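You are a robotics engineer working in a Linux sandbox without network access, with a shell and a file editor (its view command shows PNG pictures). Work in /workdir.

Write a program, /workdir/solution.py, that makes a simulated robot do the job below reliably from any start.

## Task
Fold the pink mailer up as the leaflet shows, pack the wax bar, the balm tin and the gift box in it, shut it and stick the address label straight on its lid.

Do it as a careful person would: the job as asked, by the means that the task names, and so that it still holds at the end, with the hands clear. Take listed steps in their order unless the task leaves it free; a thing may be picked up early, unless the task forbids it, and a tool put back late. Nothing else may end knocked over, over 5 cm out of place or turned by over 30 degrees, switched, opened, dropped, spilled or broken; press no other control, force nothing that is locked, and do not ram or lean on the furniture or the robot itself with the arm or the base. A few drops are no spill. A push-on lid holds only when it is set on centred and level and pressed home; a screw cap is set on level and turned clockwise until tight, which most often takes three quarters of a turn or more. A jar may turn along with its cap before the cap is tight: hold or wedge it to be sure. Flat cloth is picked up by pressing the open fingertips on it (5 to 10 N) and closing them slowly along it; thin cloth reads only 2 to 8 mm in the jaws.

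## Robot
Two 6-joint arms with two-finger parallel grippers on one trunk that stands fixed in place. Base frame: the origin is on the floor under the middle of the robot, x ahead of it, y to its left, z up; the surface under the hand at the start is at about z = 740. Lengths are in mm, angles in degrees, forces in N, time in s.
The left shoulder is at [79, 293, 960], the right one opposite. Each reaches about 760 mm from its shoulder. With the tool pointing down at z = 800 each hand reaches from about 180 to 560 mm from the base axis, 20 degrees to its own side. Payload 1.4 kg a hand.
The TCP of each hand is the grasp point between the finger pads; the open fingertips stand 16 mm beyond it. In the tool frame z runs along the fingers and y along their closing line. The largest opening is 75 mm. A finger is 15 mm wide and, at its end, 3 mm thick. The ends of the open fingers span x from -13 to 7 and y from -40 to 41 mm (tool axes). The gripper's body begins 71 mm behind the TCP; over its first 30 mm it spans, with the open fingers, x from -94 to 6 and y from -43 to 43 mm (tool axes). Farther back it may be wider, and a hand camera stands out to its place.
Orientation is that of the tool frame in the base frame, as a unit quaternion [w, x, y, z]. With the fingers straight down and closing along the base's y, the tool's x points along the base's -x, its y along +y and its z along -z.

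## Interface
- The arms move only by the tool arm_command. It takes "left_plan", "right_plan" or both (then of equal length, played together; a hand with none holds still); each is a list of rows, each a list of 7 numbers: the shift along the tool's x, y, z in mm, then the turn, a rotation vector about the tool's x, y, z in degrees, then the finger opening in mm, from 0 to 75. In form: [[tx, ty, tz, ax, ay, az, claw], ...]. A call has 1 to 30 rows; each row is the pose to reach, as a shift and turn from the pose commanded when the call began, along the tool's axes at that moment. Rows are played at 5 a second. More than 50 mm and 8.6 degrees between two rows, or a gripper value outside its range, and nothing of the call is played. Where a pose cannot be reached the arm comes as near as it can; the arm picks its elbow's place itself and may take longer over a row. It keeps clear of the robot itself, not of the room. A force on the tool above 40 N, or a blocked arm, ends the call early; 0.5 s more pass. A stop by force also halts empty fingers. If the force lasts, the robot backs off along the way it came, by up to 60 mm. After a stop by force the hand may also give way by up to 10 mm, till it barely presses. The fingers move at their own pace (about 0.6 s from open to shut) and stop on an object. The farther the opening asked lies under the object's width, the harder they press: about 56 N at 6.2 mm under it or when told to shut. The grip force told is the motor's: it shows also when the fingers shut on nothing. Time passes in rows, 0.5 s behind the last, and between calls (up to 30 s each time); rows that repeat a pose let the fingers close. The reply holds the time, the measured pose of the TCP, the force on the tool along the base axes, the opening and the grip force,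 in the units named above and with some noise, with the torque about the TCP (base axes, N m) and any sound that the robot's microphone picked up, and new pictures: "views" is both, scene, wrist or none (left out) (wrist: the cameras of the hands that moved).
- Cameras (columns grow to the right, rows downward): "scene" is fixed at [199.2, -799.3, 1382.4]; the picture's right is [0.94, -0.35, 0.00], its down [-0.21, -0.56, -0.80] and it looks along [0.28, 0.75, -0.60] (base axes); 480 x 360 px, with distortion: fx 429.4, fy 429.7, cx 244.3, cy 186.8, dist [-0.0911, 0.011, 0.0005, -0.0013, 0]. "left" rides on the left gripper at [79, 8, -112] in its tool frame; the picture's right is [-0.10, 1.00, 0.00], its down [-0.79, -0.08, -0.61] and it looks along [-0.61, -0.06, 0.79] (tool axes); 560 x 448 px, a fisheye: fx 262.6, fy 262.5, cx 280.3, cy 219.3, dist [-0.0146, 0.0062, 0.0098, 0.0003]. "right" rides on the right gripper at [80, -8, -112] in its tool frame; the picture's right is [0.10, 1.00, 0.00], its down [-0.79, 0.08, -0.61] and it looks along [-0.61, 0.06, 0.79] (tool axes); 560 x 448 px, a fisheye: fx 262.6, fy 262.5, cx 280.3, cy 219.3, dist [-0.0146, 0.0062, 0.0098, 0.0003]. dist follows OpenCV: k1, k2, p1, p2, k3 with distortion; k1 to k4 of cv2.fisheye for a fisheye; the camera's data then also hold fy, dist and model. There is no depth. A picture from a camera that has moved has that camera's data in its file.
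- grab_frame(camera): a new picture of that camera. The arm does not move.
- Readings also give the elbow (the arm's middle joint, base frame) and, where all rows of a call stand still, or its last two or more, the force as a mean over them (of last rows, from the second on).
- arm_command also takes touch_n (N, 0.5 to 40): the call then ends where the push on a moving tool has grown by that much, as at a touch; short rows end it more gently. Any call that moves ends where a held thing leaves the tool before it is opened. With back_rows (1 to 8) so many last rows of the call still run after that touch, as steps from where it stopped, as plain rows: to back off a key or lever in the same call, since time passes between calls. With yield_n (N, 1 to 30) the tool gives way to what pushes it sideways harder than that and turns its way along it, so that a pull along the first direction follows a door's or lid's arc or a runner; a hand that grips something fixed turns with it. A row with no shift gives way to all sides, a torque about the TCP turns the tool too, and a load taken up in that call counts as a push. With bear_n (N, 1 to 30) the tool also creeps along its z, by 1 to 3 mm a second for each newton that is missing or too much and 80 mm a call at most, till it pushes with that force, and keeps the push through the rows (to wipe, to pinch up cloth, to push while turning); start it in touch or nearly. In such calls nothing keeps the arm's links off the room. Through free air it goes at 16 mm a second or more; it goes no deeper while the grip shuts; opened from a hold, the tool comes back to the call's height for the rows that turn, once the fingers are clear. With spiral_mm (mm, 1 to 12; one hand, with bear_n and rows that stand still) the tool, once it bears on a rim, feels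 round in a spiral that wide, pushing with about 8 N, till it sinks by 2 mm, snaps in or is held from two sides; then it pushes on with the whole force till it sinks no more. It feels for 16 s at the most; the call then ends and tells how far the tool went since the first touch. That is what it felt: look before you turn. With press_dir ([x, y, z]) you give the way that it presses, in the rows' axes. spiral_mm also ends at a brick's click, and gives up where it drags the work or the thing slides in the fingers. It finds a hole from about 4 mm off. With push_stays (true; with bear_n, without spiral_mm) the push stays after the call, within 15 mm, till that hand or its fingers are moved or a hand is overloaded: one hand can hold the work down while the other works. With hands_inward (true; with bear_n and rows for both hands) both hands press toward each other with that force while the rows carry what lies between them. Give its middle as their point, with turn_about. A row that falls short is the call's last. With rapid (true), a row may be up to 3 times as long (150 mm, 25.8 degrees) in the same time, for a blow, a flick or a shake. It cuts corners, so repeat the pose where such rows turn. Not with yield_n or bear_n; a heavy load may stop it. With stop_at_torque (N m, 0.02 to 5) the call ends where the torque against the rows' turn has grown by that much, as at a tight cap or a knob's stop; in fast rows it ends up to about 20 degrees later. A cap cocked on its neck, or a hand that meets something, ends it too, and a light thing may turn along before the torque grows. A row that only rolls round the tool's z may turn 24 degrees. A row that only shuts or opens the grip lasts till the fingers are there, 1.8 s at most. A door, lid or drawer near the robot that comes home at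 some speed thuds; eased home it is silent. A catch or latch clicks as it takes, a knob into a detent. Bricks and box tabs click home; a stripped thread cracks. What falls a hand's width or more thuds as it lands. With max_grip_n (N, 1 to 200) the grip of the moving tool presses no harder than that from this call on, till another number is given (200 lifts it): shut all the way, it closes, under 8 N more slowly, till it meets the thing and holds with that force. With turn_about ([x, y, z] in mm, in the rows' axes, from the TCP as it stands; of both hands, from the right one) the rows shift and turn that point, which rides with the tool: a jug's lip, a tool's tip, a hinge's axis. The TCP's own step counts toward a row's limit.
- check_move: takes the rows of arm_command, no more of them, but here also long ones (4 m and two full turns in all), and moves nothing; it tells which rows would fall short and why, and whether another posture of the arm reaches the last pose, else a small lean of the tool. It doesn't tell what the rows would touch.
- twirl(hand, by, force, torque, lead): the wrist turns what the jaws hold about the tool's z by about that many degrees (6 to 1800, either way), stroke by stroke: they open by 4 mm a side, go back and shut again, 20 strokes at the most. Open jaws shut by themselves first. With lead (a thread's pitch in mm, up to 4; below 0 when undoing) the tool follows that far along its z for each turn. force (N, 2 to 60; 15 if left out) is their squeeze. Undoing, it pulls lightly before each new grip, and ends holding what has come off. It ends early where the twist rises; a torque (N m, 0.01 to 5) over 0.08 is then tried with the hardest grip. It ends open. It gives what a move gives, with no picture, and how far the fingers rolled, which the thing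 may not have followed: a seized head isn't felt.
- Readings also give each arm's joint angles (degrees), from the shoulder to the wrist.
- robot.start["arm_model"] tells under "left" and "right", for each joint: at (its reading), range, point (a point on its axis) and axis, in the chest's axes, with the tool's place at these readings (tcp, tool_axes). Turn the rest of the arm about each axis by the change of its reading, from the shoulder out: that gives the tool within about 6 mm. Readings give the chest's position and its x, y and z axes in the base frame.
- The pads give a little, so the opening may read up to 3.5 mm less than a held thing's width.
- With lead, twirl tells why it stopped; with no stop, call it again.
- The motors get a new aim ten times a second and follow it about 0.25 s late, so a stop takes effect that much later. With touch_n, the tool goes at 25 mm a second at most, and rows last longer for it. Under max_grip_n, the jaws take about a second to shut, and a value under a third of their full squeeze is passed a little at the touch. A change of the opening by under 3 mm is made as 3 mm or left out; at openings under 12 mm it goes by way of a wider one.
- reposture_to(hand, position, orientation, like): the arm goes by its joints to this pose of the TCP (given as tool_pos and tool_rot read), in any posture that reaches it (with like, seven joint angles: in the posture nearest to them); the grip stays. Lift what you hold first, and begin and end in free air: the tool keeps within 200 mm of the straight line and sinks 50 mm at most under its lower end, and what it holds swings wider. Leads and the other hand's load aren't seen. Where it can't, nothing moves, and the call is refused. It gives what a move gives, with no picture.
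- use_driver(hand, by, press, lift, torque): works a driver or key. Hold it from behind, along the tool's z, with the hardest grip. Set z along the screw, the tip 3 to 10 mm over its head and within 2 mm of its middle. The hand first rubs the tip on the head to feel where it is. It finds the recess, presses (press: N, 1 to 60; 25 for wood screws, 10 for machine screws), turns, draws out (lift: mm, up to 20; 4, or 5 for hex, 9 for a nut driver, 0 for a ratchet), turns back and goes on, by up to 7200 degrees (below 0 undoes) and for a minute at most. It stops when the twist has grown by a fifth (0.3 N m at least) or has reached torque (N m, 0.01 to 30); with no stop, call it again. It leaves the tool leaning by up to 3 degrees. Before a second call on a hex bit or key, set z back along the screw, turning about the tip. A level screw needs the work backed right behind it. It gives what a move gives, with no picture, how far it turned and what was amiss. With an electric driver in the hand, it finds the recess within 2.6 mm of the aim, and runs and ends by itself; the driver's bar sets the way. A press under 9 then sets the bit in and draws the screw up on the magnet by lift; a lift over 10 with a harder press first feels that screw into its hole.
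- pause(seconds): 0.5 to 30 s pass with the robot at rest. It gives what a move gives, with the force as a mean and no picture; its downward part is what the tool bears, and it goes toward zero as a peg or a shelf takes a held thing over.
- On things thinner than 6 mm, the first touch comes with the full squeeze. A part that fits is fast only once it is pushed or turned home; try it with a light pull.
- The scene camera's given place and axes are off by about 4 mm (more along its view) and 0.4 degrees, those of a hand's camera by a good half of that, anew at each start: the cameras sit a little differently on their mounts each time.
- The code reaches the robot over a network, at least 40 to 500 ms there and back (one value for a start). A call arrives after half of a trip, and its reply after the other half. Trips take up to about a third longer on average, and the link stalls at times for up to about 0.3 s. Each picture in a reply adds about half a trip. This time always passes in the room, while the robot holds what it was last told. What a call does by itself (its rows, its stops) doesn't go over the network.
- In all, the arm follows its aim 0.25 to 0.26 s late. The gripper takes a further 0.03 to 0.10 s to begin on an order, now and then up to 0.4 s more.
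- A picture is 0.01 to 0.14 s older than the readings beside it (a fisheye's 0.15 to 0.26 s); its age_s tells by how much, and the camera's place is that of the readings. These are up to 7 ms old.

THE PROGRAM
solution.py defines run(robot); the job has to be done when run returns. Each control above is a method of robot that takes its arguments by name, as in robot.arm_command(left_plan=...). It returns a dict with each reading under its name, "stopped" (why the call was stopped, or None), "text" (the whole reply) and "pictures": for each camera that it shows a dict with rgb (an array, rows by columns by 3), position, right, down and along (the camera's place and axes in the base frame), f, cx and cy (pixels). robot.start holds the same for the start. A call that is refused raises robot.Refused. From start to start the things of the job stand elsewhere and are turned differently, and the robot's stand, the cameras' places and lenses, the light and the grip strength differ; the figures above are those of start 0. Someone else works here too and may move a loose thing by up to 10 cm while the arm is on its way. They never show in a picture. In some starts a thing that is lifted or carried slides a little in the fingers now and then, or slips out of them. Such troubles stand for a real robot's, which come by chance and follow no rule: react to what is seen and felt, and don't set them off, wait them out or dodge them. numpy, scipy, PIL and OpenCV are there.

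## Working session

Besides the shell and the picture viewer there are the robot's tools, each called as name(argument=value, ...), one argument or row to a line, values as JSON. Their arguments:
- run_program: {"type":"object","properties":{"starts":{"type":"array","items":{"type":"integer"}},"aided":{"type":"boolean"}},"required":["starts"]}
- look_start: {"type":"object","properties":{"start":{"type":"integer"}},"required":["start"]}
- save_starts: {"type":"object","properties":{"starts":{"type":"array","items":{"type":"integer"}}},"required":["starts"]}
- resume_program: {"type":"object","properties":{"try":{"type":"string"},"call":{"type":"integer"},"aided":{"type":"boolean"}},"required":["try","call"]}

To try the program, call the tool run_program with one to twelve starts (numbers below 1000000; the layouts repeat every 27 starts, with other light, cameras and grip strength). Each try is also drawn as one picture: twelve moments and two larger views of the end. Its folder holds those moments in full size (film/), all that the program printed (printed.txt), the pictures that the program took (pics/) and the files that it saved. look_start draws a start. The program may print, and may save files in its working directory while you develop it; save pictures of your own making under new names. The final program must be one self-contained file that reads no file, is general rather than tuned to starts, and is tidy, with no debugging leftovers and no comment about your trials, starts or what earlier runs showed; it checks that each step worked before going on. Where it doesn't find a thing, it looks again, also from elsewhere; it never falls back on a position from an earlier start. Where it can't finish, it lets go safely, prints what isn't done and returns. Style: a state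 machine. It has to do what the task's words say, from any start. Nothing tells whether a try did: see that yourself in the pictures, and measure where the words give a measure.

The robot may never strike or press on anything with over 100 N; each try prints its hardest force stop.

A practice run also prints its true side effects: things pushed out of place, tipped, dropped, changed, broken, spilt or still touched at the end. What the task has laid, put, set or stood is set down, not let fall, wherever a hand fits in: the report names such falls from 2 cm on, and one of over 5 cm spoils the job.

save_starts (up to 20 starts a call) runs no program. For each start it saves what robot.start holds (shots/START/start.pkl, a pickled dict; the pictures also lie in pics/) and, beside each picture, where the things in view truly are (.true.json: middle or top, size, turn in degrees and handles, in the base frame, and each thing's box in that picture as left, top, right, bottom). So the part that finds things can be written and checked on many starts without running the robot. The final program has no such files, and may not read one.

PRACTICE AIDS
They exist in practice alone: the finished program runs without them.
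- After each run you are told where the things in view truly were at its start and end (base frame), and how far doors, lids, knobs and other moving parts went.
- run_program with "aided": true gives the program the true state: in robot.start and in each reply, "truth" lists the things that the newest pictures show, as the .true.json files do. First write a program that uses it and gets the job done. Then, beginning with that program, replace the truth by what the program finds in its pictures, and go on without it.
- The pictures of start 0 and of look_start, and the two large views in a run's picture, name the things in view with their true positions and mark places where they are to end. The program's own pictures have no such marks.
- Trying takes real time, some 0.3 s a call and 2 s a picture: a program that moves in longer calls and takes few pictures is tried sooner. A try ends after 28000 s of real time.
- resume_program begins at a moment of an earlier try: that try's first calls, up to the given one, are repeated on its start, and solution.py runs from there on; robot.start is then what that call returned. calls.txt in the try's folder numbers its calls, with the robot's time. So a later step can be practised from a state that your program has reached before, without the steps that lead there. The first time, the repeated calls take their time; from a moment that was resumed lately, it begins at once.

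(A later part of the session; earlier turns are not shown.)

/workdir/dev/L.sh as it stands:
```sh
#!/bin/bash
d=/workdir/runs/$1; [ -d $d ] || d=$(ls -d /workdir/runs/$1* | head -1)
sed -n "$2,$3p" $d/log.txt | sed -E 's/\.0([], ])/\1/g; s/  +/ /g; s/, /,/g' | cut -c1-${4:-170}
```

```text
start 2025: the program ran to its end; ended at 1370 s after 571 calls; force stops 0; side effects: none; picture: runs/149_start2025/film.png
truly, at the start (base frame, mm): pink mailer middle [362.0, -96.0, 741.0], turned -73.0 degrees; wax bar middle [435.0, 245.0, 753.0], turned -79.0 degrees; pink mailer inside top [366.0, -95.0, 743.0], turned -73.0 degrees; balm tin middle [350.0, 224.0, 753.0], turned -68.0 degrees; gift box middle [521.0, 266.0, 753.0], turned -72.0 degrees; address label middle [431.0, -420.0, 815.0], turned -54.0 degrees; pink mailer front wall middle [277.0, -123.0, 741.0], turned to 0.0 degrees (shut 90.0, open 0.0); pink mailer right front ear middle [313.0, -232.0, 741.0], turned to -0.0 degrees (shut 90.0, open 0.0); pink mailer left front ear middle [244.0, -13.0, 741.0], turned to -0.0 degrees (shut 90.0, open 0.0); pink mailer right outer wall middle [400.0, -217.0, 741.0], turned to -0.0 degrees (shut 90.0, open 0.0); pink mailer back wall middle [447.0, -70.0, 741.0], turned to -0.0 degrees (shut 90.0, open 0.0); pink mailer left outer wall middle [324.0, 24.0, 741.0], turned to -0.0 degrees (shut 90.0, open 0.0); pink mailer right wall top middle [410.0, -251.0, 741.0], turned to 0.0 degrees (shut 90.0, open 0.0); pink mailer right back ear middle [480.0, -180.0, 741.0], turned to 0.0 degrees (shut 90.0, open 0.0); pink mailer left wall top middle [313.0, 58.0, 741.0], turned to 0.0 degrees (shut 90.0, open 0.0); pink mailer left inner wall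 middle [303.0, 92.0, 741.0], turned to 0.0 degrees (shut 90.0, open 0.0)
truly, at the end (base frame, mm): address label middle [425.0, -46.0, 806.0], turned -75.0 degrees; pink mailer left wall top middle [390.0, 63.0, 807.0], turned to 89.5 degrees (shut 90.0, open 0.0); pink mailer right wall top middle [436.0, -112.0, 807.0], turned to 90.1 degrees (shut 90.0, open 0.0); pink mailer left lid wing middle [393.0, 55.0, 780.0], turned to 89.1 degrees (shut 90.0, open 0.0); pink mailer left outer wall middle [389.0, 66.0, 774.0], turned to 89.6 degrees (shut 90.0, open 0.0); pink mailer right lid wing middle [435.0, -104.0, 780.0], turned to 89.1 degrees (shut 90.0, open 0.0); pink mailer right outer wall middle [437.0, -115.0, 774.0], turned to 89.6 degrees (shut 90.0, open 0.0); pink mailer left inner wall middle [391.0, 59.0, 775.0], turned to 89.9 degrees (shut 90.0, open 0.0); pink mailer right inner wall middle [435.0, -108.0, 775.0], turned to 89.3 degrees (shut 90.0, open 0.0); pink mailer lid middle [414.0, -25.0, 804.0], turned to 91.4 degrees (shut 90.0, open 0.0); pink mailer front wall middle [358.0, -39.0, 774.0], turned to 89.4 degrees (shut 90.0, open 0.0); order tray middle [435.0, 245.0, 744.0], turned -76.0 degrees; label feeder middle [461.0, -397.0, 777.0], turned -54.0 degrees; mailer leaflet middle [854.0, -88.0, 873.0], turned -91.0 degrees
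truly, parts that move: pink mailer front wall turns from 90 (shut) to 0 (open) degrees: 0 at the start, 0 to 146.2 on the way, 89.4 at the end; pink mailer right front ear turns from 90 (shut) to 0 (open) degrees: -0 at the start, -26.8 to 138.1 on the way, 89.5 at the end; pink mailer left front ear turns from 90 (shut) to 0 (open) degrees: -0 at the start, -26.8 to 145.5 on the way, 89.5 at the end; pink mailer right outer wall turns from 90 (shut) to 0 (open) degrees: -0 at the start, -0.1 to 95.2 on the way, 89.6 at the end; pink mailer back wall turns from 90 (shut) to 0 (open) degrees: -0 at the start, -0.3 to 91.2 on the way, 91 at the end; pink mailer left outer wall turns from 90 (shut) to 0 (open) degrees: -0 at the start, -0 to 95.3 on the way, 89.6 at the end; pink mailer right wall top turns from 90 (shut) to 0 (open) degrees: 0 at the start, 0 to 99.2 on the way, 90.1 at the end; pink mailer right back ear turns from 90 (shut) to 0 (open) degrees: 0 at the start, 0 to 143.4 on the way, 89.5 at the end

start 2028: the program ran to its end; ended at 1284 s after 541 calls; force stops 0; side effects: none; picture: runs/149_start2028/film.png
truly, at the start (base frame, mm): pink mailer middle [412.0, -94.0, 741.0], turned -110.0 degrees; wax bar middle [451.0, 249.0, 753.0], turned -87.0 degrees; pink mailer inside top [416.0, -95.0, 743.0], turned -110.0 degrees; balm tin middle [363.0, 240.0, 753.0], turned -76.0 degrees; gift box middle [538.0, 258.0, 753.0], turned -80.0 degrees; address label middle [419.0, -426.0, 815.0], turned -83.0 degrees; pink mailer right front ear middle [290.0, -172.0, 741.0], turned to -0.0 degrees (shut 90.0, open 0.0); pink mailer right outer wall middle [369.0, -212.0, 741.0], turned to -0.0 degrees (shut 90.0, open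 0.0); pink mailer front wall middle [328.0, -64.0, 741.0], turned to 0.0 degrees (shut 90.0, open 0.0); pink mailer right wall top middle [357.0, -246.0, 741.0], turned to 0.0 degrees (shut 90.0, open 0.0); pink mailer right inner wall middle [345.0, -279.0, 741.0], turned to 0.0 degrees (shut 90.0, open 0.0); pink mailer right back ear middle [455.0, -231.0, 741.0], turned to 0.0 degrees (shut 90.0, open 0.0); pink mailer back wall middle [496.0, -124.0, 741.0], turned to -0.0 degrees (shut 90.0, open 0.0); pink mailer left front ear middle [368.0, 44.0, 741.0], turned to -0.0 degrees (shut 90.0, open 0.0); pink mailer left outer wall middle [454.0, 25.0, 741.0], turned to -0.0 degrees (shut 90.0, open 0.0); order tray middle [451.0, 249.0, 744.0], turned -84.0 degrees
truly, at the end (base frame, mm): address label middle [420.0, -45.0, 806.0], turned -91.0 degrees; pink mailer left wall top middle [422.0, 70.0, 807.0], turned to 89.7 degrees (shut 90.0, open 0.0); pink mailer right wall top middle [417.0, -110.0, 807.0], turned to 90.2 degrees (shut 90.0, open 0.0); pink mailer left lid wing middle [423.0, 62.0, 780.0], turned to 89.1 degrees (shut 90.0, open 0.0); pink mailer left outer wall middle [422.0, 74.0, 774.0], turned to 89.6 degrees (shut 90.0, open 0.0); pink mailer right lid wing middle [419.0, -102.0, 780.0], turned to 89.1 degrees (shut 90.0, open 0.0); pink mailer right outer wall middle [417.0, -113.0, 774.0], turned to 89.6 degrees (shut 90.0, open 0.0); pink mailer left inner wall middle [422.0, 66.0, 775.0], turned to 89.6 degrees (shut 90.0, open 0.0); pink mailer right inner wall middle [417.0, -106.0, 775.0], turned to 89.2 degrees (shut 90.0, open 0.0); pink mailer lid middle [420.0, -20.0, 804.0], turned to 91.3 degrees (shut 90.0, open 0.0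); order tray middle [451.0, 249.0, 744.0], turned -84.0 degrees; pink mailer front wall middle [363.0, -18.0, 774.0], turned to 89.3 degrees (shut 90.0, open 0.0); label feeder middle [457.0, -422.0, 777.0], turned -83.0 degrees
truly, parts that move: pink mailer right front ear turns from 90 (shut) to 0 (open) degrees: -0 at the start, -28 to 141 on the way, 89.5 at the end; pink mailer right outer wall turns from 90 (shut) to 0 (open) degrees: -0 at the start, -0 to 95.3 on the way, 89.6 at the end; pink mailer front wall turns from 90 (shut) to 0 (open) degrees: 0 at the start, 0 to 147.2 on the way, 89.3 at the end; pink mailer right wall top turns from 90 (shut) to 0 (open) degrees: 0 at the start, 0 to 98.7 on the way, 90.2 at the end; pink mailer right inner wall turns from 90 (shut) to 0 (open) degrees: 0 at the start, 0 to 108.7 on the way, 89.2 at the end; pink mailer right back ear turns from 90 (shut) to 0 (open) degrees: 0 at the start, 0 to 141.8 on the way, 89.5 at the end; pink mailer back wall turns from 90 (shut) to 0 (open) degrees: -0 at the start, -0.1 to 91.2 on the way, 91.1 at the end; pink mailer left front ear turns from 90 (shut) to 0 (open) degrees: -0 at the start, -28 to 146.8 on the way, 89.5 at the end

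start 2031: the program ran to its end; ended at 1269 s after 544 calls; force stops 1, the hardest at 41 N; side effects: none; picture: runs/149_start2031/film.png
truly, at the start (base frame, mm): pink mailer middle [373.0, -148.0, 741.0], turned -65.0 degrees; wax bar middle [467.0, 194.0, 753.0], turned -86.0 degrees; pink mailer inside top [377.0, -147.0, 743.0], turned -65.0 degrees; balm tin middle [379.0, 183.0, 753.0], turned -75.0 degrees; gift box middle [554.0, 205.0, 753.0], turned -79.0 degrees; address label middle [425.0, -460.0, 815.0], turned -108.0 degrees; pink mailer right front ear middle [342.0, -290.0, 741.0], turned to -0.0 degrees (shut 90.0, open 0.0); pink mailer front wall middle [293.0, -186.0, 741.0], turned to 0.0 degrees (shut 90.0, open 0.0); pink mailer right outer wall middle [426.0, -263.0, 741.0], turned to -0.0 degrees (shut 90.0, open 0.0); pink mailer left inner wall middle [290.0, 30.0, 741.0], turned to 0.0 degrees (shut 90.0, open 0.0); pink mailer right wall top middle [441.0, -295.0, 741.0], turned to 0.0 degrees (shut 90.0, open 0.0); pink mailer left wall top middle [305.0, -1.0, 741.0], turned to 0.0 degrees (shut 90.0, open 0.0); pink mailer left outer wall middle [320.0, -34.0, 741.0], turned to -0.0 degrees (shut 90.0, open 0.0); pink mailer right inner wall middle [456.0, -327.0, 741.0], turned to 0.0 degrees (shut 90.0, open 0.0); pink mailer left front ear middle [245.0, -81.0, 741.0], turned to -0.0 degrees (shut 90.0, open 0.0); pink mailer right back ear middle [501.0, -216.0, 741.0], turned to 0.0 degrees (shut 90.0, open 0.0)
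truly, at the end (base frame, mm): address label middle [413.0, -34.0, 806.0], turned -91.0 degrees; pink mailer left wall top middle [413.0, 78.0, 807.0], turned to 90.4 degrees (shut 90.0, open 0.0); pink mailer right wall top middle [411.0, -102.0, 807.0], turned to 89.7 degrees (shut 90.0, open 0.0); pink mailer left lid wing middle [414.0, 70.0, 780.0], turned to 89.1 degrees (shut 90.0, open 0.0); pink mailer left outer wall middle [413.0, 81.0, 774.0], turned to 89.6 degrees (shut 90.0, open 0.0); pink mailer right lid wing middle [412.0, -94.0, 780.0], turned to 89.1 degrees (shut 90.0, open 0.0); pink mailer right outer wall middle [411.0, -106.0, 774.0], turned to 89.6 degrees (shut 90.0, open 0.0); pink mailer left inner wall middle [413.0, 74.0, 774.0], turned to 89.0 degrees (shut 90.0, open 0.0); pink mailer right inner wall middle [411.0, -98.0, 775.0], turned to 89.6 degrees (shut 90.0, open 0.0); pink mailer lid middle [412.0, -12.0, 804.0], turned to 91.3 degrees (shut 90.0, open 0.0); order tray middle [467.0, 194.0, 744.0], turned -83.0 degrees; pink mailer front wall middle [355.0, -11.0, 774.0], turned to 89.3 degrees (shut 90.0, open 0.0); label feeder middle [462.0, -471.0, 777.0], turned -108.0 degrees
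truly, parts that move: pink mailer right front ear turns from 90 (shut) to 0 (open) degrees: -0 at the start, -17.1 to 138.9 on the way, 89.5 at the end; pink mailer front wall turns from 90 (shut) to 0 (open) degrees: 0 at the start, 0 to 142.7 on the way, 89.3 at the end; pink mailer right outer wall turns from 90 (shut) to 0 (open) degrees: -0 at the start, -0 to 95.6 on the way, 89.6 at the end; pink mailer left inner wall turns from 90 (shut) to 0 (open) degrees: 0 at the start, 0 to 104.6 on the way, 89 at the end; pink mailer right wall top turns from 90 (shut) to 0 (open) degrees: 0 at the start, 0 to 98.2 on the way, 89.7 at the end; pink mailer left wall top turns from 90 (shut) to 0 (open) degrees: 0 at the start, 0 to 94 on the way, 90.4 at the end; pink mailer left outer wall turns from 90 (shut) to 0 (open) degrees: -0 at the start, -0 to 95.4 on the way, 89.6 at the end; pink mailer right inner wall turns from 90 (shut) to 0 (open) degrees: 0 at the start, 0 to 99 on the way, 89.6 at the end

start 2033: the program ran to its end; ended at 1227 s after 515 calls; force stops 0; side effects: none; picture: runs/149_start2033/film.png
truly, at the start (base frame, mm): pink mailer middle [363.0, 31.0, 741.0], turned -66.0 degrees; wax bar middle [401.0, 344.0, 753.0], turned -106.0 degrees; pink mailer inside top [366.0, 33.0, 743.0], turned -66.0 degrees; balm tin middle [315.0, 364.0, 753.0], turned -95.0 degrees; gift box middle [486.0, 325.0, 753.0], turned -99.0 degrees; address label middle [377.0, -346.0, 815.0], turned -80.0 degrees; label feeder middle [415.0, -339.0, 777.0], turned -80.0 degrees; pink mailer left inner wall middle [281.0, 211.0, 741.0], turned to 0.0 degrees (shut 90.0, open 0.0); pink mailer left wall top middle [296.0, 179.0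, 741.0], turned to 0.0 degrees (shut 90.0, open 0.0); pink mailer left outer wall middle [310.0, 146.0, 741.0], turned to -0.0 degrees (shut 90.0, open 0.0); pink mailer left back ear middle [395.0, 172.0, 741.0], turned to 0.0 degrees (shut 90.0, open 0.0); order tray middle [401.0, 344.0, 744.0], turned -103.0 degrees; pink mailer left front ear middle [235.0, 100.0, 741.0], turned to -0.0 degrees (shut 90.0, open 0.0); pink mailer left lid wing middle [479.0, 201.0, 741.0], turned to 0.0 degrees (shut 90.0, open 0.0); pink mailer back wall middle [444.0, 68.0, 741.0], turned to -0.0 degrees (shut 90.0, open 0.0); orange t-shirt middle [561.0, -519.0, 770.0], its own corners (two of the hem, then the upper outer ends) [[573.0, -551.0, 749.0], [579.0, -525.0, 741.0], [648.0, -461.0, 741.0], [462.0, -546.0, 742.0]], the middle of its top edge [545.0, -476.0, 742.0], 22% lying open
truly, at the end (base frame, mm): address label middle [433.0, -35.0, 806.0], turned -75.0 degrees; pink mailer right wall top middle [448.0, -101.0, 807.0], turned to 89.3 degrees (shut 90.0, open 0.0); pink mailer left wall top middle [401.0, 73.0, 807.0], turned to 89.9 degrees (shut 90.0, open 0.0); pink mailer right lid wing middle [447.0, -93.0, 780.0], turned to 89.1 degrees (shut 90.0, open 0.0); pink mailer right outer wall middle [448.0, -104.0, 774.0], turned to 89.6 degrees (shut 90.0, open 0.0); pink mailer left lid wing middle [404.0, 66.0, 780.0], turned to 89.1 degrees (shut 90.0, open 0.0); pink mailer left outer wall middle [400.0, 76.0, 774.0], turned to 89.6 degrees (shut 90.0, open 0.0); pink mailer right inner wall middle [447.0, -98.0, 775.0], turned to 90.1 degrees (shut 90.0, open 0.0); pink mailer left inner wall middle [402.0, 69.0, 775.0], turned to 89.4 degrees (shut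 90.0, open 0.0); pink mailer lid middle [424.0, -14.0, 804.0], turned to 91.3 degrees (shut 90.0, open 0.0); label feeder middle [415.0, -339.0, 777.0], turned -80.0 degrees; pink mailer front wall middle [369.0, -29.0, 774.0], turned to 89.3 degrees (shut 90.0, open 0.0); order tray middle [401.0, 344.0, 744.0], turned -103.0 degrees; orange t-shirt middle [561.0, -519.0, 770.0], its own corners (two of the hem, then the upper outer ends) [[573.0, -551.0, 749.0], [579.0, -525.0, 741.0], [648.0, -461.0, 741.0], [462.0, -546.0, 742.0]], the middle of its top edge [545.0, -476.0, 742.0], 22% lying open; mailer leaflet middle [777.0, 19.0, 873.0], turned -102.0 degrees; black project board middle [495.0, 205.0, 519.0], turned -90.0 degrees
truly, parts that move: pink mailer left inner wall turns from 90 (shut) to 0 (open) degrees: 0 at the start, 0 to 108.4 on the way, 89.4 at the end; pink mailer left wall top turns from 90 (shut) to 0 (open) degrees: 0 at the start, 0 to 99.2 on the way, 89.9 at the end; pink mailer left outer wall turns from 90 (shut) to 0 (open) degrees: -0 at the start, -0 to 94 on the way, 89.6 at the end; pink mailer left back ear turns from 90 (shut) to 0 (open) degrees: 0 at the start, 0 to 140.9 on the way, 89.5 at the end; pink mailer left front ear turns from 90 (shut) to 0 (open) degrees: -0 at the start, -39.4 to 147.5 on the way, 89.5 at the end; pink mailer left lid wing turns from 90 (shut) to 0 (open) degrees: 0 at the start, -0.9 to 149.4 on the way, 89.1 at the end; pink mailer back wall turns from 90 (shut) to 0 (open) degrees: -0 at the start, -0.2 to 91.2 on the way, 91.1 at the end; pink mailer front wall turns from 90 (shut) to 0 (open) degrees: 0 at the start, 0 to 149.9 on the way, 89.3 at the end

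start 2036: the program ran to its end; ended at 1307 s after 539 calls; force stops 0; side effects: none; picture: runs/149_start2036/film.png
truly, at the start (base frame, mm): pink mailer middle [441.0, -55.0, 741.0], turned -81.0 degrees; wax bar middle [502.0, 283.0, 753.0], turned -89.0 degrees; pink mailer inside top [445.0, -55.0, 743.0], turned -81.0 degrees; balm tin middle [414.0, 278.0, 753.0], turned -78.0 degrees; gift box middle [590.0, 289.0, 753.0], turned -82.0 degrees; address label middle [507.0, -346.0, 815.0], turned -84.0 degrees; pink mailer front wall middle [354.0, -69.0, 741.0], turned to 0.0 degrees (shut 90.0, open 0.0); pink mailer right front ear middle [373.0, -183.0, 741.0], turned to -0.0 degrees (shut 90.0, open 0.0); pink mailer right outer wall middle [461.0, -180.0, 741.0], turned to -0.0 degrees (shut 90.0, open 0.0); pink mailer left front ear middle [337.0, 45.0, 741.0], turned to -0.0 degrees (shut 90.0, open 0.0); pink mailer right wall top middle [467.0, -215.0, 741.0], turned to 0.0 degrees (shut 90.0, open 0.0); pink mailer right inner wall middle [472.0, -250.0, 741.0], turned to 0.0 degrees (shut 90.0, open 0.0); pink mailer left outer wall middle [421.0, 69.0, 741.0], turned to -0.0 degrees (shut 90.0, open 0.0); pink mailer back wall middle [529.0, -41.0, 741.0], turned to -0.0 degrees (shut 90.0, open 0.0); pink mailer right back ear middle [546.0, -155.0, 741.0], turned to 0.0 degrees (shut 90.0, open 0.0); pink mailer left wall top middle [416.0, 105.0, 741.0], turned to 0.0 degrees (shut 90.0, open 0.0)
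truly, at the end (base frame, mm): address label middle [417.0, -38.0, 806.0], turned -89.0 degrees; pink mailer left wall top middle [413.0, 77.0, 807.0], turned to 89.2 degrees (shut 90.0, open 0.0); pink mailer right wall top middle [415.0, -103.0, 807.0], turned to 88.5 degrees (shut 90.0, open 0.0); pink mailer left lid wing middle [414.0, 69.0, 780.0], turned to 89.1 degrees (shut 90.0, open 0.0); pink mailer left outer wall middle [413.0, 80.0, 774.0], turned to 89.6 degrees (shut 90.0, open 0.0); pink mailer left inner wall middle [413.0, 73.0, 775.0], turned to 90.2 degrees (shut 90.0, open 0.0); pink mailer right outer wall middle [415.0, -107.0, 774.0], turned to 89.6 degrees (shut 90.0, open 0.0); pink mailer right lid wing middle [416.0, -96.0, 780.0], turned to 89.1 degrees (shut 90.0, open 0.0); pink mailer right inner wall middle [415.0, -100.0, 775.0], turned to 90.9 degrees (shut 90.0, open 0.0); pink mailer lid middle [414.0, -13.0, 804.0], turned to 91.3 degrees (shut 90.0, open 0.0); pink mailer front wall middle [357.0, -14.0, 774.0], turned to 89.3 degrees (shut 90.0, open 0.0); order tray middle [502.0, 283.0, 744.0], turned -86.0 degrees; label feeder middle [545.0, -342.0, 777.0], turned -84.0 degrees
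truly, parts that move: pink mailer front wall turns from 90 (shut) to 0 (open) degrees: 0 at the start, 0 to 147 on the way, 89.3 at the end; pink mailer right front ear turns from 90 (shut) to 0 (open) degrees: -0 at the start, -27.9 to 145.7 on the way, 89.5 at the end; pink mailer right outer wall turns from 90 (shut) to 0 (open) degrees: -0 at the start, -0 to 94.3 on the way, 89.6 at the end; pink mailer left front ear turns from 90 (shut) to 0 (open) degrees: -0 at the start, -27.9 to 149.5 on the way, 89.5 at the end; pink mailer right wall top turns from 90 (shut) to 0 (open) degrees: 0 at the start, 0 to 97.9 on the way, 88.5 at the end; pink mailer right inner wall turns from 90 (shut) to 0 (open) degrees: 0 at the start, 0 to 109.8 on the way, 90.9 at the end; pink mailer left outer wall turns from 90 (shut) to 0 (open) degrees: -0 at the start, -0 to 95.9 on the way, 89.6 at the end; pink mailer back wall turns from 90 (shut) to 0 (open) degrees: -0 at the start, -0 to 91.2 on the way, 91.1 at the end

start 2039: the program ran to its end; ended at 1340 s after 595 calls; force stops 0; side effects: none; picture: runs/149_start2039/film.png
truly, at the start (base frame, mm): pink mailer middle [312.0, -18.0, 741.0], turned -74.0 degrees; wax bar middle [434.0, 287.0, 753.0], turned -92.0 degrees; pink mailer inside top [316.0, -17.0, 743.0], turned -74.0 degrees; balm tin middle [346.0, 286.0, 753.0], turned -81.0 degrees; gift box middle [522.0, 289.0, 753.0], turned -85.0 degrees; address label middle [431.0, -332.0, 815.0], turned -113.0 degrees; pink mailer front wall middle [227.0, -44.0, 741.0], turned to 0.0 degrees (shut 90.0, open 0.0); pink mailer right front ear middle [261.0, -154.0, 741.0], turned to -0.0 degrees (shut 90.0, open 0.0); pink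 mailer right outer wall middle [348.0, -139.0, 741.0], turned to -0.0 degrees (shut 90.0, open 0.0); pink mailer back wall middle [398.0, 7.0, 741.0], turned to -0.0 degrees (shut 90.0, open 0.0); pink mailer right wall top middle [358.0, -174.0, 741.0], turned to 0.0 degrees (shut 90.0, open 0.0); pink mailer left front ear middle [196.0, 67.0, 741.0], turned to -0.0 degrees (shut 90.0, open 0.0); pink mailer left outer wall middle [277.0, 102.0, 741.0], turned to -0.0 degrees (shut 90.0, open 0.0); pink mailer right back ear middle [429.0, -104.0, 741.0], turned to 0.0 degrees (shut 90.0, open 0.0); pink mailer right inner wall middle [368.0, -207.0, 741.0], turned to 0.0 degrees (shut 90.0, open 0.0); pink mailer left inner wall middle [256.0, 171.0, 741.0], turned to 0.0 degrees (shut 90.0, open 0.0)
truly, at the end (base frame, mm): address label middle [413.0, -80.0, 806.0], turned -79.0 degrees; pink mailer left wall top middle [386.0, 29.0, 807.0], turned to 90.3 degrees (shut 90.0, open 0.0); pink mailer right wall top middle [424.0, -147.0, 806.0], turned to 91.5 degrees (shut 90.0, open 0.0); pink mailer left lid wing middle [389.0, 22.0, 780.0], turned to 89.1 degrees (shut 90.0, open 0.0); pink mailer left outer wall middle [385.0, 33.0, 774.0], turned to 89.6 degrees (shut 90.0, open 0.0); pink mailer right outer wall middle [424.0, -150.0, 774.0], turned to 89.6 degrees (shut 90.0, open 0.0); pink mailer right lid wing middle [423.0, -139.0, 780.0], turned to 89.1 degrees (shut 90.0, open 0.0); pink mailer left inner wall middle [387.0, 26.0, 774.0], turned to 89.0 degrees (shut 90.0, open 0.0); pink mailer right inner wall middle [423.0, -143.0, 774.0], turned to 87.9 degrees (shut 90.0, open 0.0); label feeder middle [465.0, -347.0, 777.0], turned -113.0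 degrees; pink mailer lid middle [405.0, -59.0, 804.0], turned to 91.3 degrees (shut 90.0, open 0.0); pink mailer front wall middle [349.0, -71.0, 774.0], turned to 89.3 degrees (shut 90.0, open 0.0); order tray middle [434.0, 290.0, 744.0], turned -90.0 degrees; mailer leaflet middle [760.0, -69.0, 873.0], turned -87.0 degrees; orange t-shirt middle [561.0, -569.0, 770.0], its own corners (two of the hem, then the upper outer ends) [[573.0, -601.0, 749.0], [579.0, -575.0, 741.0], [648.0, -511.0, 741.0], [462.0, -596.0, 742.0]], the middle of its top edge [545.0, -526.0, 742.0], 22% lying open
truly, parts that move: pink mailer front wall turns from 90 (shut) to 0 (open) degrees: 0 at the start, 0 to 146.9 on the way, 89.3 at the end; pink mailer right front ear turns from 90 (shut) to 0 (open) degrees: -0 at the start, -27.9 to 142.4 on the way, 89.5 at the end; pink mailer right outer wall turns from 90 (shut) to 0 (open) degrees: -0 at the start, -0 to 95.3 on the way, 89.6 at the end; pink mailer back wall turns from 90 (shut) to 0 (open) degrees: -0 at the start, -0 to 91.2 on the way, 91.1 at the end; pink mailer right wall top turns from 90 (shut) to 0 (open) degrees: 0 at the start, 0 to 98.5 on the way, 91.5 at the end; pink mailer left front ear turns from 90 (shut) to 0 (open) degrees: -0 at the start, -27.9 to 146.9 on the way, 89.5 at the end; pink mailer left outer wall turns from 90 (shut) to 0 (open) degrees: -0 at the start, -0 to 95.2 on the way, 89.6 at the end; pink mailer right back ear turns from 90 (shut) to 0 (open) degrees: 0 at the start, 0 to 143.5 on the way, 89.5 at the end
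Trouble while tucking the flap in: the right arm takes no aim.
Trouble while tucking the flap in: the right arm takes no aim.

start 2041: the program ran to its end; ended at 1383 s after 514 calls; force stops 0; side effects: none; picture: runs/149_start2041/film.png
truly, at the start (base frame, mm): pink mailer middle [462.0, -56.0, 741.0], turned -70.0 degrees; wax bar middle [532.0, 314.0, 753.0], turned -95.0 degrees; pink mailer inside top [466.0, -55.0, 743.0], turned -70.0 degrees; balm tin middle [444.0, 316.0, 753.0], turned -84.0 degrees; gift box middle [620.0, 311.0, 753.0], turned -88.0 degrees; address label middle [535.0, -400.0, 815.0], turned -69.0 degrees; pink mailer front wall middle [379.0, -87.0, 741.0], turned to 0.0 degrees (shut 90.0, open 0.0); pink mailer right front ear middle [421.0, -195.0, 741.0], turned to -0.0 degrees (shut 90.0, open 0.0); pink mailer left front ear middle [340.0, 21.0, 741.0], turned to -0.0 degrees (shut 90.0, open 0.0); pink mailer right outer wall middle [506.0, -174.0, 741.0], turned to -0.0 degrees (shut 90.0, open 0.0); pink mailer left outer wall middle [418.0, 62.0, 741.0], turned to -0.0 degrees (shut 90.0, open 0.0); pink mailer right wall top middle [519.0, -208.0, 741.0], turned to 0.0 degrees (shut 90.0, open 0.0); pink mailer left wall top middle [406.0, 95.0, 741.0], turned to 0.0 degrees (shut 90.0, open 0.0); pink mailer right inner wall middle [531.0, -241.0, 741.0], turned to 0.0 degrees (shut 90.0, open 0.0); pink mailer back wall middle [546.0, -25.0, 741.0], turned to -0.0 degrees (shut 90.0, open 0.0); pink mailer left inner wall middle [394.0, 128.0, 741.0], turned to 0.0 degrees (shut 90.0, open 0.0)
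truly, at the end (base frame, mm): address label middle [434.0, -35.0, 806.0], turned -75.0 degrees; pink mailer left wall top middle [399.0, 76.0, 807.0], turned to 89.4 degrees (shut 90.0, open 0.0); pink mailer right wall top middle [448.0, -98.0, 807.0], turned to 89.6 degrees (shut 90.0, open 0.0); pink mailer left lid wing middle [402.0, 69.0, 780.0], turned to 89.1 degrees (shut 90.0, open 0.0); pink mailer left outer wall middle [398.0, 79.0, 774.0], turned to 89.6 degrees (shut 90.0, open 0.0); pink mailer right outer wall middle [449.0, -101.0, 774.0], turned to 89.6 degrees (shut 90.0, open 0.0); pink mailer right lid wing middle [447.0, -89.0, 780.0], turned to 90.0 degrees (shut 90.0, open 0.0); pink mailer left inner wall middle [400.0, 72.0, 775.0], turned to 89.9 degrees (shut 90.0, open 0.0); pink mailer right inner wall middle [447.0, -94.0, 775.0], turned to 89.8 degrees (shut 90.0, open 0.0); pink mailer lid middle [424.0, -11.0, 804.0], turned to 91.4 degrees (shut 90.0, open 0.0); pink mailer front wall middle [369.0, -26.0, 774.0], turned to 89.4 degrees (shut 90.0, open 0.0); label feeder middle [570.0, -387.0, 777.0], turned -69.0 degrees; order tray middle [532.0, 314.0, 744.0], turned -92.0 degrees
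truly, parts that move: pink mailer front wall turns from 90 (shut) to 0 (open) degrees: 0 at the start, 0 to 143.7 on the way, 89.4 at the end; pink mailer right front ear turns from 90 (shut) to 0 (open) degrees: -0 at the start, -19.6 to 141.6 on the way, 89.5 at the end; pink mailer left front ear turns from 90 (shut) to 0 (open) degrees: -0 at the start, -19.6 to 141.1 on the way, 89.5 at the end; pink mailer right outer wall turns from 90 (shut) to 0 (open) degrees: -0 at the start, -0 to 95.5 on the way, 89.6 at the end; pink mailer left outer wall turns from 90 (shut) to 0 (open) degrees: -0 at the start, -0 to 95.3 on the way, 89.6 at the end; pink mailer right wall top turns from 90 (shut) to 0 (open) degrees: 0 at the start, 0 to 98.5 on the way, 89.6 at the end; pink mailer left wall top turns from 90 (shut) to 0 (open) degrees: 0 at the start, 0 to 92.2 on the way, 89.4 at the end; pink mailer right inner wall turns from 90 (shut) to 0 (open) degrees: 0 at the start, 0 to 98.9 on the way, 89.8 at the end

start 2046: the program ran to its end; ended at 524 s after 220 calls; force stops 0; side effects: none; picture: runs/149_start2046/film.png
truly, at the start (base frame, mm): pink mailer middle [406.0, -129.0, 741.0], turned -68.0 degrees; wax bar middle [484.0, 183.0, 753.0], turned -118.0 degrees; pink mailer inside top [410.0, -127.0, 743.0], turned -68.0 degrees; balm tin middle [405.0, 221.0, 753.0], turned -107.0 degrees; gift box middle [563.0, 145.0, 753.0], turned -111.0 degrees; address label middle [448.0, -442.0, 815.0], turned -113.0 degrees; pink mailer front wall middle [324.0, -162.0, 741.0], turned to 0.0 degrees (shut 90.0, open 0.0); pink mailer left front ear middle [281.0, -56.0, 741.0], turned to -0.0 degrees (shut 90.0, open 0.0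); pink mailer left outer wall middle [358.0, -12.0, 741.0], turned to -0.0 degrees (shut 90.0, open 0.0); pink mailer left wall top middle [344.0, 21.0, 741.0], turned to 0.0 degrees (shut 90.0, open 0.0); pink mailer right front ear middle [369.0, -268.0, 741.0], turned to -0.0 degrees (shut 90.0, open 0.0); pink mailer left inner wall middle [331.0, 54.0, 741.0], turned to 0.0 degrees (shut 90.0, open 0.0); pink mailer back wall middle [488.0, -95.0, 741.0], turned to -0.0 degrees (shut 90.0, open 0.0); pink mailer right outer wall middle [454.0, -245.0, 741.0], turned to -0.0 degrees (shut 90.0, open 0.0); pink mailer left back ear middle [443.0, 11.0, 741.0], turned to 0.0 degrees (shut 90.0, open 0.0); pink mailer right wall top middle [468.0, -278.0, 741.0], turned to 0.0 degrees (shut 90.0, open 0.0)
truly, at the end (base frame, mm): pink mailer middle [413.0, -120.0, 742.0], turned -84.0 degrees; wax bar middle [484.0, 183.0, 753.0], turned -118.0 degrees; pink mailer inside top [417.0, -120.0, 743.0], turned -84.0 degrees; balm tin middle [405.0, 221.0, 753.0], turned -107.0 degrees; gift box middle [563.0, 145.0, 753.0], turned -111.0 degrees; address label middle [448.0, -442.0, 815.0], turned -113.0 degrees; pink mailer right back ear middle [512.0, -207.0, 765.0], turned to 71.9 degrees (shut 90.0, open 0.0); pink mailer right front ear middle [386.0, -217.0, 777.0], turned to 82.4 degrees (shut 90.0, open 0.0); pink mailer right outer wall middle [428.0, -245.0, 742.0], turned to 0.0 degrees (shut 90.0, open 0.0); pink mailer right wall top middle [432.0, -281.0, 742.0], turned to 0.1 degrees (shut 90.0, open 0.0); pink mailer right inner wall middle [436.0, -316.0, 742.0], turned to -0.0 degrees (shut 90.0, open 0.0); pink mailer front wall middle [351.0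, -127.0, 773.0], turned to 78.2 degrees (shut 90.0, open 0.0); pink mailer back wall middle [502.0, -110.0, 741.0], turned to -0.0 degrees (shut 90.0, open 0.0); pink mailer right lid wing middle [601.0, -205.0, 742.0], turned to 0.0 degrees (shut 90.0, open 0.0); pink mailer left inner wall middle [392.0, 68.0, 766.0], turned to -0.2 degrees (shut 90.0, open 0.0); pink mailer lid middle [589.0, -100.0, 742.0], turned to 0.0 degrees (shut 90.0, open 0.0)
truly, parts that move: pink mailer front wall turns from 90 (shut) to 0 (open) degrees: 0 at the start, 0 to 147.8 on the way, 78.2 at the end; pink mailer left front ear turns from 90 (shut) to 0 (open) degrees: -0 at the start, -30.4 to 1.6 on the way, 1.6 at the end; pink mailer left outer wall turns from 90 (shut) to 0 (open) degrees: -0 at the start, -0 to 2.3 on the way, 0.4 at the end; pink mailer left wall top turns from 90 (shut) to 0 (open) degrees: 0 at the start, 0 to 37.3 on the way, 37.3 at the end; pink mailer right front ear turns from 90 (shut) to 0 (open) degrees: -0 at the start, -30.4 to 141.8 on the way, 82.4 at the end; pink mailer left inner wall turns from 90 (shut) to 0 (open) degrees: 0 at the start, -0.9 to 3 on the way, -0.2 at the end; pink mailer back wall turns from 90 (shut) to 0 (open) degrees: -0 at the start, -0 to -0 on the way, -0 at the end; pink mailer right outer wall turns from 90 (shut) to 0 (open) degrees: -0 at the start, -0 to 0.1 on the way, 0 at the end
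Trouble while raising the left side: the left outer stands at 16 degrees.
Trouble while raising the left side: the left outer stands at 17 degrees.
Trouble while raising the left side: the left outer stands at 17 degrees.
Trouble while raising the left side: the left outer stands at 18 degrees.
Trouble while raising the left side: the left outer stands at 18 degrees.
Not done: raising the left side, and the steps after it.

start 2048: the program ran to its end; ended at 1362 s after 572 calls; force stops 0; side effects: none; picture: runs/149_start2048/film.png
truly, at the start (base frame, mm): pink mailer middle [310.0, -15.0, 741.0], turned -98.0 degrees; wax bar middle [410.0, 358.0, 753.0], turned -95.0 degrees; pink mailer inside top [314.0, -16.0, 743.0], turned -98.0 degrees; balm tin middle [322.0, 361.0, 753.0], turned -84.0 degrees; gift box middle [498.0, 356.0, 753.0], turned -88.0 degrees; address label middle [398.0, -315.0, 815.0], turned -100.0 degrees; pink mailer right outer wall middle [291.0, -140.0, 741.0], turned to -0.0 degrees (shut 90.0, open 0.0); pink mailer front wall middle [222.0, -2.0, 741.0], turned to 0.0 degrees (shut 90.0, open 0.0); pink mailer right front ear middle [206.0, -116.0, 741.0], turned to -0.0 degrees (shut 90.0, open 0.0); pink mailer right wall top middle [286.0, -176.0, 741.0], turned to 0.0 degrees (shut 90.0, open 0.0); pink mailer back wall middle [398.0, -29.0, 741.0], turned to -0.0 degrees (shut 90.0, open 0.0); pink mailer right back ear middle [380.0, -142.0, 741.0], turned to 0.0 degrees (shut 90.0, open 0.0); pink mailer right inner wall middle [281.0, -210.0, 741.0], turned to 0.0 degrees (shut 90.0, open 0.0); pink mailer left front ear middle [240.0, 111.0, 741.0], turned to -0.0 degrees (shut 90.0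, open 0.0); pink mailer left outer wall middle [328.0, 109.0, 741.0], turned to -0.0 degrees (shut 90.0, open 0.0); pink mailer left back ear middle [413.0, 85.0, 741.0], turned to 0.0 degrees (shut 90.0, open 0.0)
truly, at the end (base frame, mm): address label middle [421.0, -32.0, 806.0], turned -93.0 degrees; pink mailer left wall top middle [423.0, 77.0, 806.0], turned to 91.1 degrees (shut 90.0, open 0.0); pink mailer right wall top middle [421.0, -103.0, 806.0], turned to 90.7 degrees (shut 90.0, open 0.0); pink mailer left lid wing middle [425.0, 69.0, 780.0], turned to 89.1 degrees (shut 90.0, open 0.0); pink mailer left outer wall middle [423.0, 81.0, 774.0], turned to 89.6 degrees (shut 90.0, open 0.0); pink mailer right outer wall middle [420.0, -106.0, 774.0], turned to 89.6 degrees (shut 90.0, open 0.0); pink mailer right lid wing middle [422.0, -95.0, 780.0], turned to 89.1 degrees (shut 90.0, open 0.0); pink mailer left inner wall middle [423.0, 73.0, 774.0], turned to 88.2 degrees (shut 90.0, open 0.0); pink mailer right inner wall middle [421.0, -99.0, 774.0], turned to 88.6 degrees (shut 90.0, open 0.0); pink mailer lid middle [422.0, -13.0, 804.0], turned to 91.5 degrees (shut 90.0, open 0.0); label feeder middle [436.0, -321.0, 777.0], turned -100.0 degrees; pink mailer front wall middle [365.0, -12.0, 774.0], turned to 89.4 degrees (shut 90.0, open 0.0); order tray middle [410.0, 358.0, 744.0], turned -92.0 degrees; orange t-shirt middle [561.0, -519.0, 770.0], its own corners (two of the hem, then the upper outer ends) [[573.0, -551.0, 749.0], [579.0, -525.0, 741.0], [648.0, -461.0, 741.0], [462.0, -546.0, 742.0]], the middle of its top edge [545.0, -476.0, 742.0], 22% lying open; mailer leaflet middle [797.0, 21.0, 873.0], turned -94.0 degrees
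truly, parts that move: pink mailer right outer wall turns from 90 (shut) to 0 (open) degrees: -0 at the start, -0.1 to 95.6 on the way, 89.6 at the end; pink mailer front wall turns from 90 (shut) to 0 (open) degrees: 0 at the start, 0 to 146.5 on the way, 89.4 at the end; pink mailer right front ear turns from 90 (shut) to 0 (open) degrees: -0 at the start, -27.7 to 140.9 on the way, 89.5 at the end; pink mailer right wall top turns from 90 (shut) to 0 (open) degrees: 0 at the start, 0 to 98.2 on the way, 90.7 at the end; pink mailer back wall turns from 90 (shut) to 0 (open) degrees: -0 at the start, -0 to 91.2 on the way, 91 at the end; pink mailer right back ear turns from 90 (shut) to 0 (open) degrees: 0 at the start, 0 to 142.9 on the way, 89.5 at the end; pink mailer right inner wall turns from 90 (shut) to 0 (open) degrees: 0 at the start, 0 to 107.1 on the way, 88.6 at the end; pink mailer left front ear turns from 90 (shut) to 0 (open) degrees: -0 at the start, -27.7 to 138.3 on the way, 89.5 at the end
Trouble while placing the blank: the blank does not come along.
```

```bash
cd /workdir; dev/L.sh 148_start1020 60 80 230
```

```text
[169] over RBE=145 | r (77,-52,27) (1,4,-2) F(0,-1,1) w21
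[174] seen (419,-118,9) [ 0.6 0.5 -0.5] sh1.00 RBE=75/75
== mark folding_the_left_ears 174 t 421.4
[179] seen (418,-118,9) [ 0. 0.3 -0.1] sh0.99 
 place [ 380. -106. 0. 18. 18.]
 pin (35,90,35) []
[184] seen (418,-120,9) [-0.6 -1.3 -0.1] sh0.99 
 fold_front_ear (30,40) [(10,'knuckles','o knuckles',8)]
[186] swept [419,-119,741] 10 0 front=79 LFE=-2 RBE=75 | l (-41,44,37) (-9,-10,-2) F(-1,2,1) w24 r (49,-33,7) (-3,1,0) F(1,-2,30) w60
[192] seen (419,-119,10) [ 0.3 -0.2 0. ] sh1.00 LFE=-1

!! Trouble while folding the left ears: the left front ear stands at -1 degrees.
[194] seen (419,-118,10) [ 0.3 -0.1 0. ] sh0.99 
== mark folding_the_left_ears+ 194 t 472.7
 place [ 380. -106. 0. 18. 18.]
 fold_front_ear (30,40) [(8,'knuckles','o knuckles',8)]
[196] swept front=68.4 LFE=146 | l (-36,50,36) (-6,-3,-2) F(-1,4,0) w24
[202] seen (419,-118,10) [0.4 0. 0. ] sh0.99 LFE=90
[207] ('toe',-0.2,1.2,1.3) [419,-118,741] 10 0 front=71.2 LFE=86 | l (71,114,4) (-1,2,1) F(-1,7,0) w60
[209] under [419,-119,741] 10 0 LBE=46 | l (76,88,39) (-5,-27,18) F(-1,1,-1) w60
[210] over LBE=147 | l (79,50,25) (2,-5,-2) F(-1,3,1) w21
```

```bash
cd /workdir && cat src/45_plan.py && grep -n "def job_at" -A8 dev/lib.py && grep -n "def hand_pose" -A8 src/*.py && grep -h "fold_front_ear (" runs/1[34][0-9]_*/log.txt | sed -E 's/ *fold_front_ear (\([0-9, ]*\)).*/\1/' | sort | uniq -c; ls runs/149_start2046/pics | grep png | tail -42 | tr '\n' ' '
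```

```text
class Careful(Hands):
    """Chooses among ways by how clear they keep of the room, the mailer and the other arm."""

    AMPLE = 12.0

    def __init__(self, robot):
        super().__init__(robot)
        self.box = None         # the mailer's frame
        self.angles = {}        # its folds
        self.things = {}        # placed solids of what else is on the table

    def other(self, arm):
        return self.left if arm is self.right else self.right

    def leeway(self, arm, stops, beat=-np.inf):
        """The least room (mm) at any of the stops; the search ends once it is down to `beat`."""
        other, least = self.other(arm), self.AMPLE
        for margin in arm.margin([stop.tool for stop in stops]):
            least = min(least, 3 * (margin - 3))
        partner = arm_solids(other, other.goal, other.opening)
        opening, angles = arm.opening, dict(self.angles)
        for stop in stops:
            if least <= beat:
                break
            opening = opening if stop.opening is None else stop.opening
            angles.update(stop.angles)
            solids, boards = arm_solids(arm, stop.tool, opening), mailer_solids(self.box, angles)
            fingers = {name: solids.pop(name) for name in list(solids) if name.startswith(("tip", "finger"))}
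            standing = {name: board for name, board in boards.items()
                        if name not in stop.angles and apply(board[1], board[0].middle)[2] > TABLE_Z + 5}
            least = gap({**solids, **fingers}, {**partner, **PLATFORM}, least + 8)[0] - 8
            least = gap(solids, {**boards, **TABLE, **self.things}, least)[0]
            least = gap(fingers, {**standing, **self.things}, least - 6)[0] + 6
        return least

    def roomiest(self, arm, way, *choices, least=-5.0):
        """The choices, preferred ones first, for which way(*choice) leaves the most room."""
        best, most = None, -np.inf
        for choice in itertools.product(*choices):
            room = self.leeway(arm, way(*choice), most + 1)
            if room > most + 1:
                best, most = choice, room
        if most < least:
            raise NoRoom(f"there is no room for the {arm.name} hand")
        return best

    def reach(self, arm, tool, opening=None):
        """Bring a free hand to a pose, by a detour where the direct way is tight."""
        opening = arm.opening if opening is None else opening

        def corners(rise, back, out):
            aside = shift(-back, arm.side * out, rise)
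            return [self.reachable(arm, aside @ end) for end in (arm.goal, tool) if rise or back or out] + [tool]

        def way(*detour):
            qs = [arm.wanted, *arm.motor_angles(np.array(corners(*detour)))]
            return [Stop(arm.true_pose(a + (b - a) * part), opening) for a, b in zip(qs, qs[1:])
                    for part in steps(0, 1, 1 / (np.abs((b - a) / [4, 5, 6, 8, 10, 15]).max() + 1e-6))]

        least = min(self.leeway(arm, [Stop(arm.goal, opening)]), 0) - 5
        for corner in corners(*self.roomiest(arm, way, (0, 60, 130), (0, 60), (0, 80), least=least)):
            self.swing({arm: corner}, {arm: opening})

    def reachable(self, arm, tool, about=TIP, margin=8.0):
        """The pose, with the fingers swung away from the shoulder as far as the reach asks."""
        point = apply(tool, about)
        axis = unit(np.cross(point - arm.base, Z))
        options = np.array([turn(axis, angle, point) @ tool for angle in range(0, 60, 2)])
        return options[np.argmax(np.minimum(arm.margin(options), margin) - 0.3 * np.arange(len(options)))]

39:def job_at(run,mark):
40-    n,st,truth,ang=loads(open(min(glob.glob(f'/workdir/runs/{run}*/state_{mark}.pkl'),key=len),'rb').read())
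41-    j=Machine.__new__(Machine); j.__dict__.update(load_state(dumps(st))); j.left,j.right=j.arms; return j
42-def job_pic(run,n):
43-    p=[p for p in pics(run) if p['n']==n][0]
44-    j=Machine.__new__(Machine); j.__dict__.update(load_state(p['state'])); j.left,j.right=j.arms; return j
45-def show_moves(j):
46-    def together(ways,**k):
47-        for arm,stops in ways.items():
src/20_arm.py:8:def hand_pose(point, yaw=0.0, pitch=0.0, lean=0.0, at=TIP):
src/20_arm.py-9-    """Tool pose that puts the tool point `at` on `point`.
src/20_arm.py-10-
src/20_arm.py-11-    At zero angles the fingers point down and the camera looks along +x.
src/20_arm.py-12-    pitch swings the fingers ahead, lean swings them to the left.
src/20_arm.py-13-    """
src/20_arm.py-14-    return (pose(point) @ turn(Z, yaw) @ turn(X, lean) @ turn(Y, -pitch)
src/20_arm.py-15-            @ DOWN @ pose(-np.asarray(at, float)))
src/20_arm.py-16-
      3 (20, 50)
      6 (30, 40)
     30 (30, 50)
      8 (40, 40)
     10 (40, 50)
066_left.png 067_right.png 083_left.png 084_right.png 090_left.png 091_right.png 114_left.png 115_right.png 120_left.png 121_right.png 126_left.png 127_right.png 138_left.png 139_right.png 154_left.png 155_right.png 159_left.png 160_right.png 165_left.png 166_right.png 174_left.png 175_right.png 189_left.png 190_right.png 204_left.png 205_right.png 206_left.png 207_right.png 215_left.png 216_right.png 217_left.png 218_right.png 226_left.png 227_right.png 228_left.png 229_right.png 239_left.png 240_right.png 241_left.png 242_right.png 252_left.png 253_right.png 
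```

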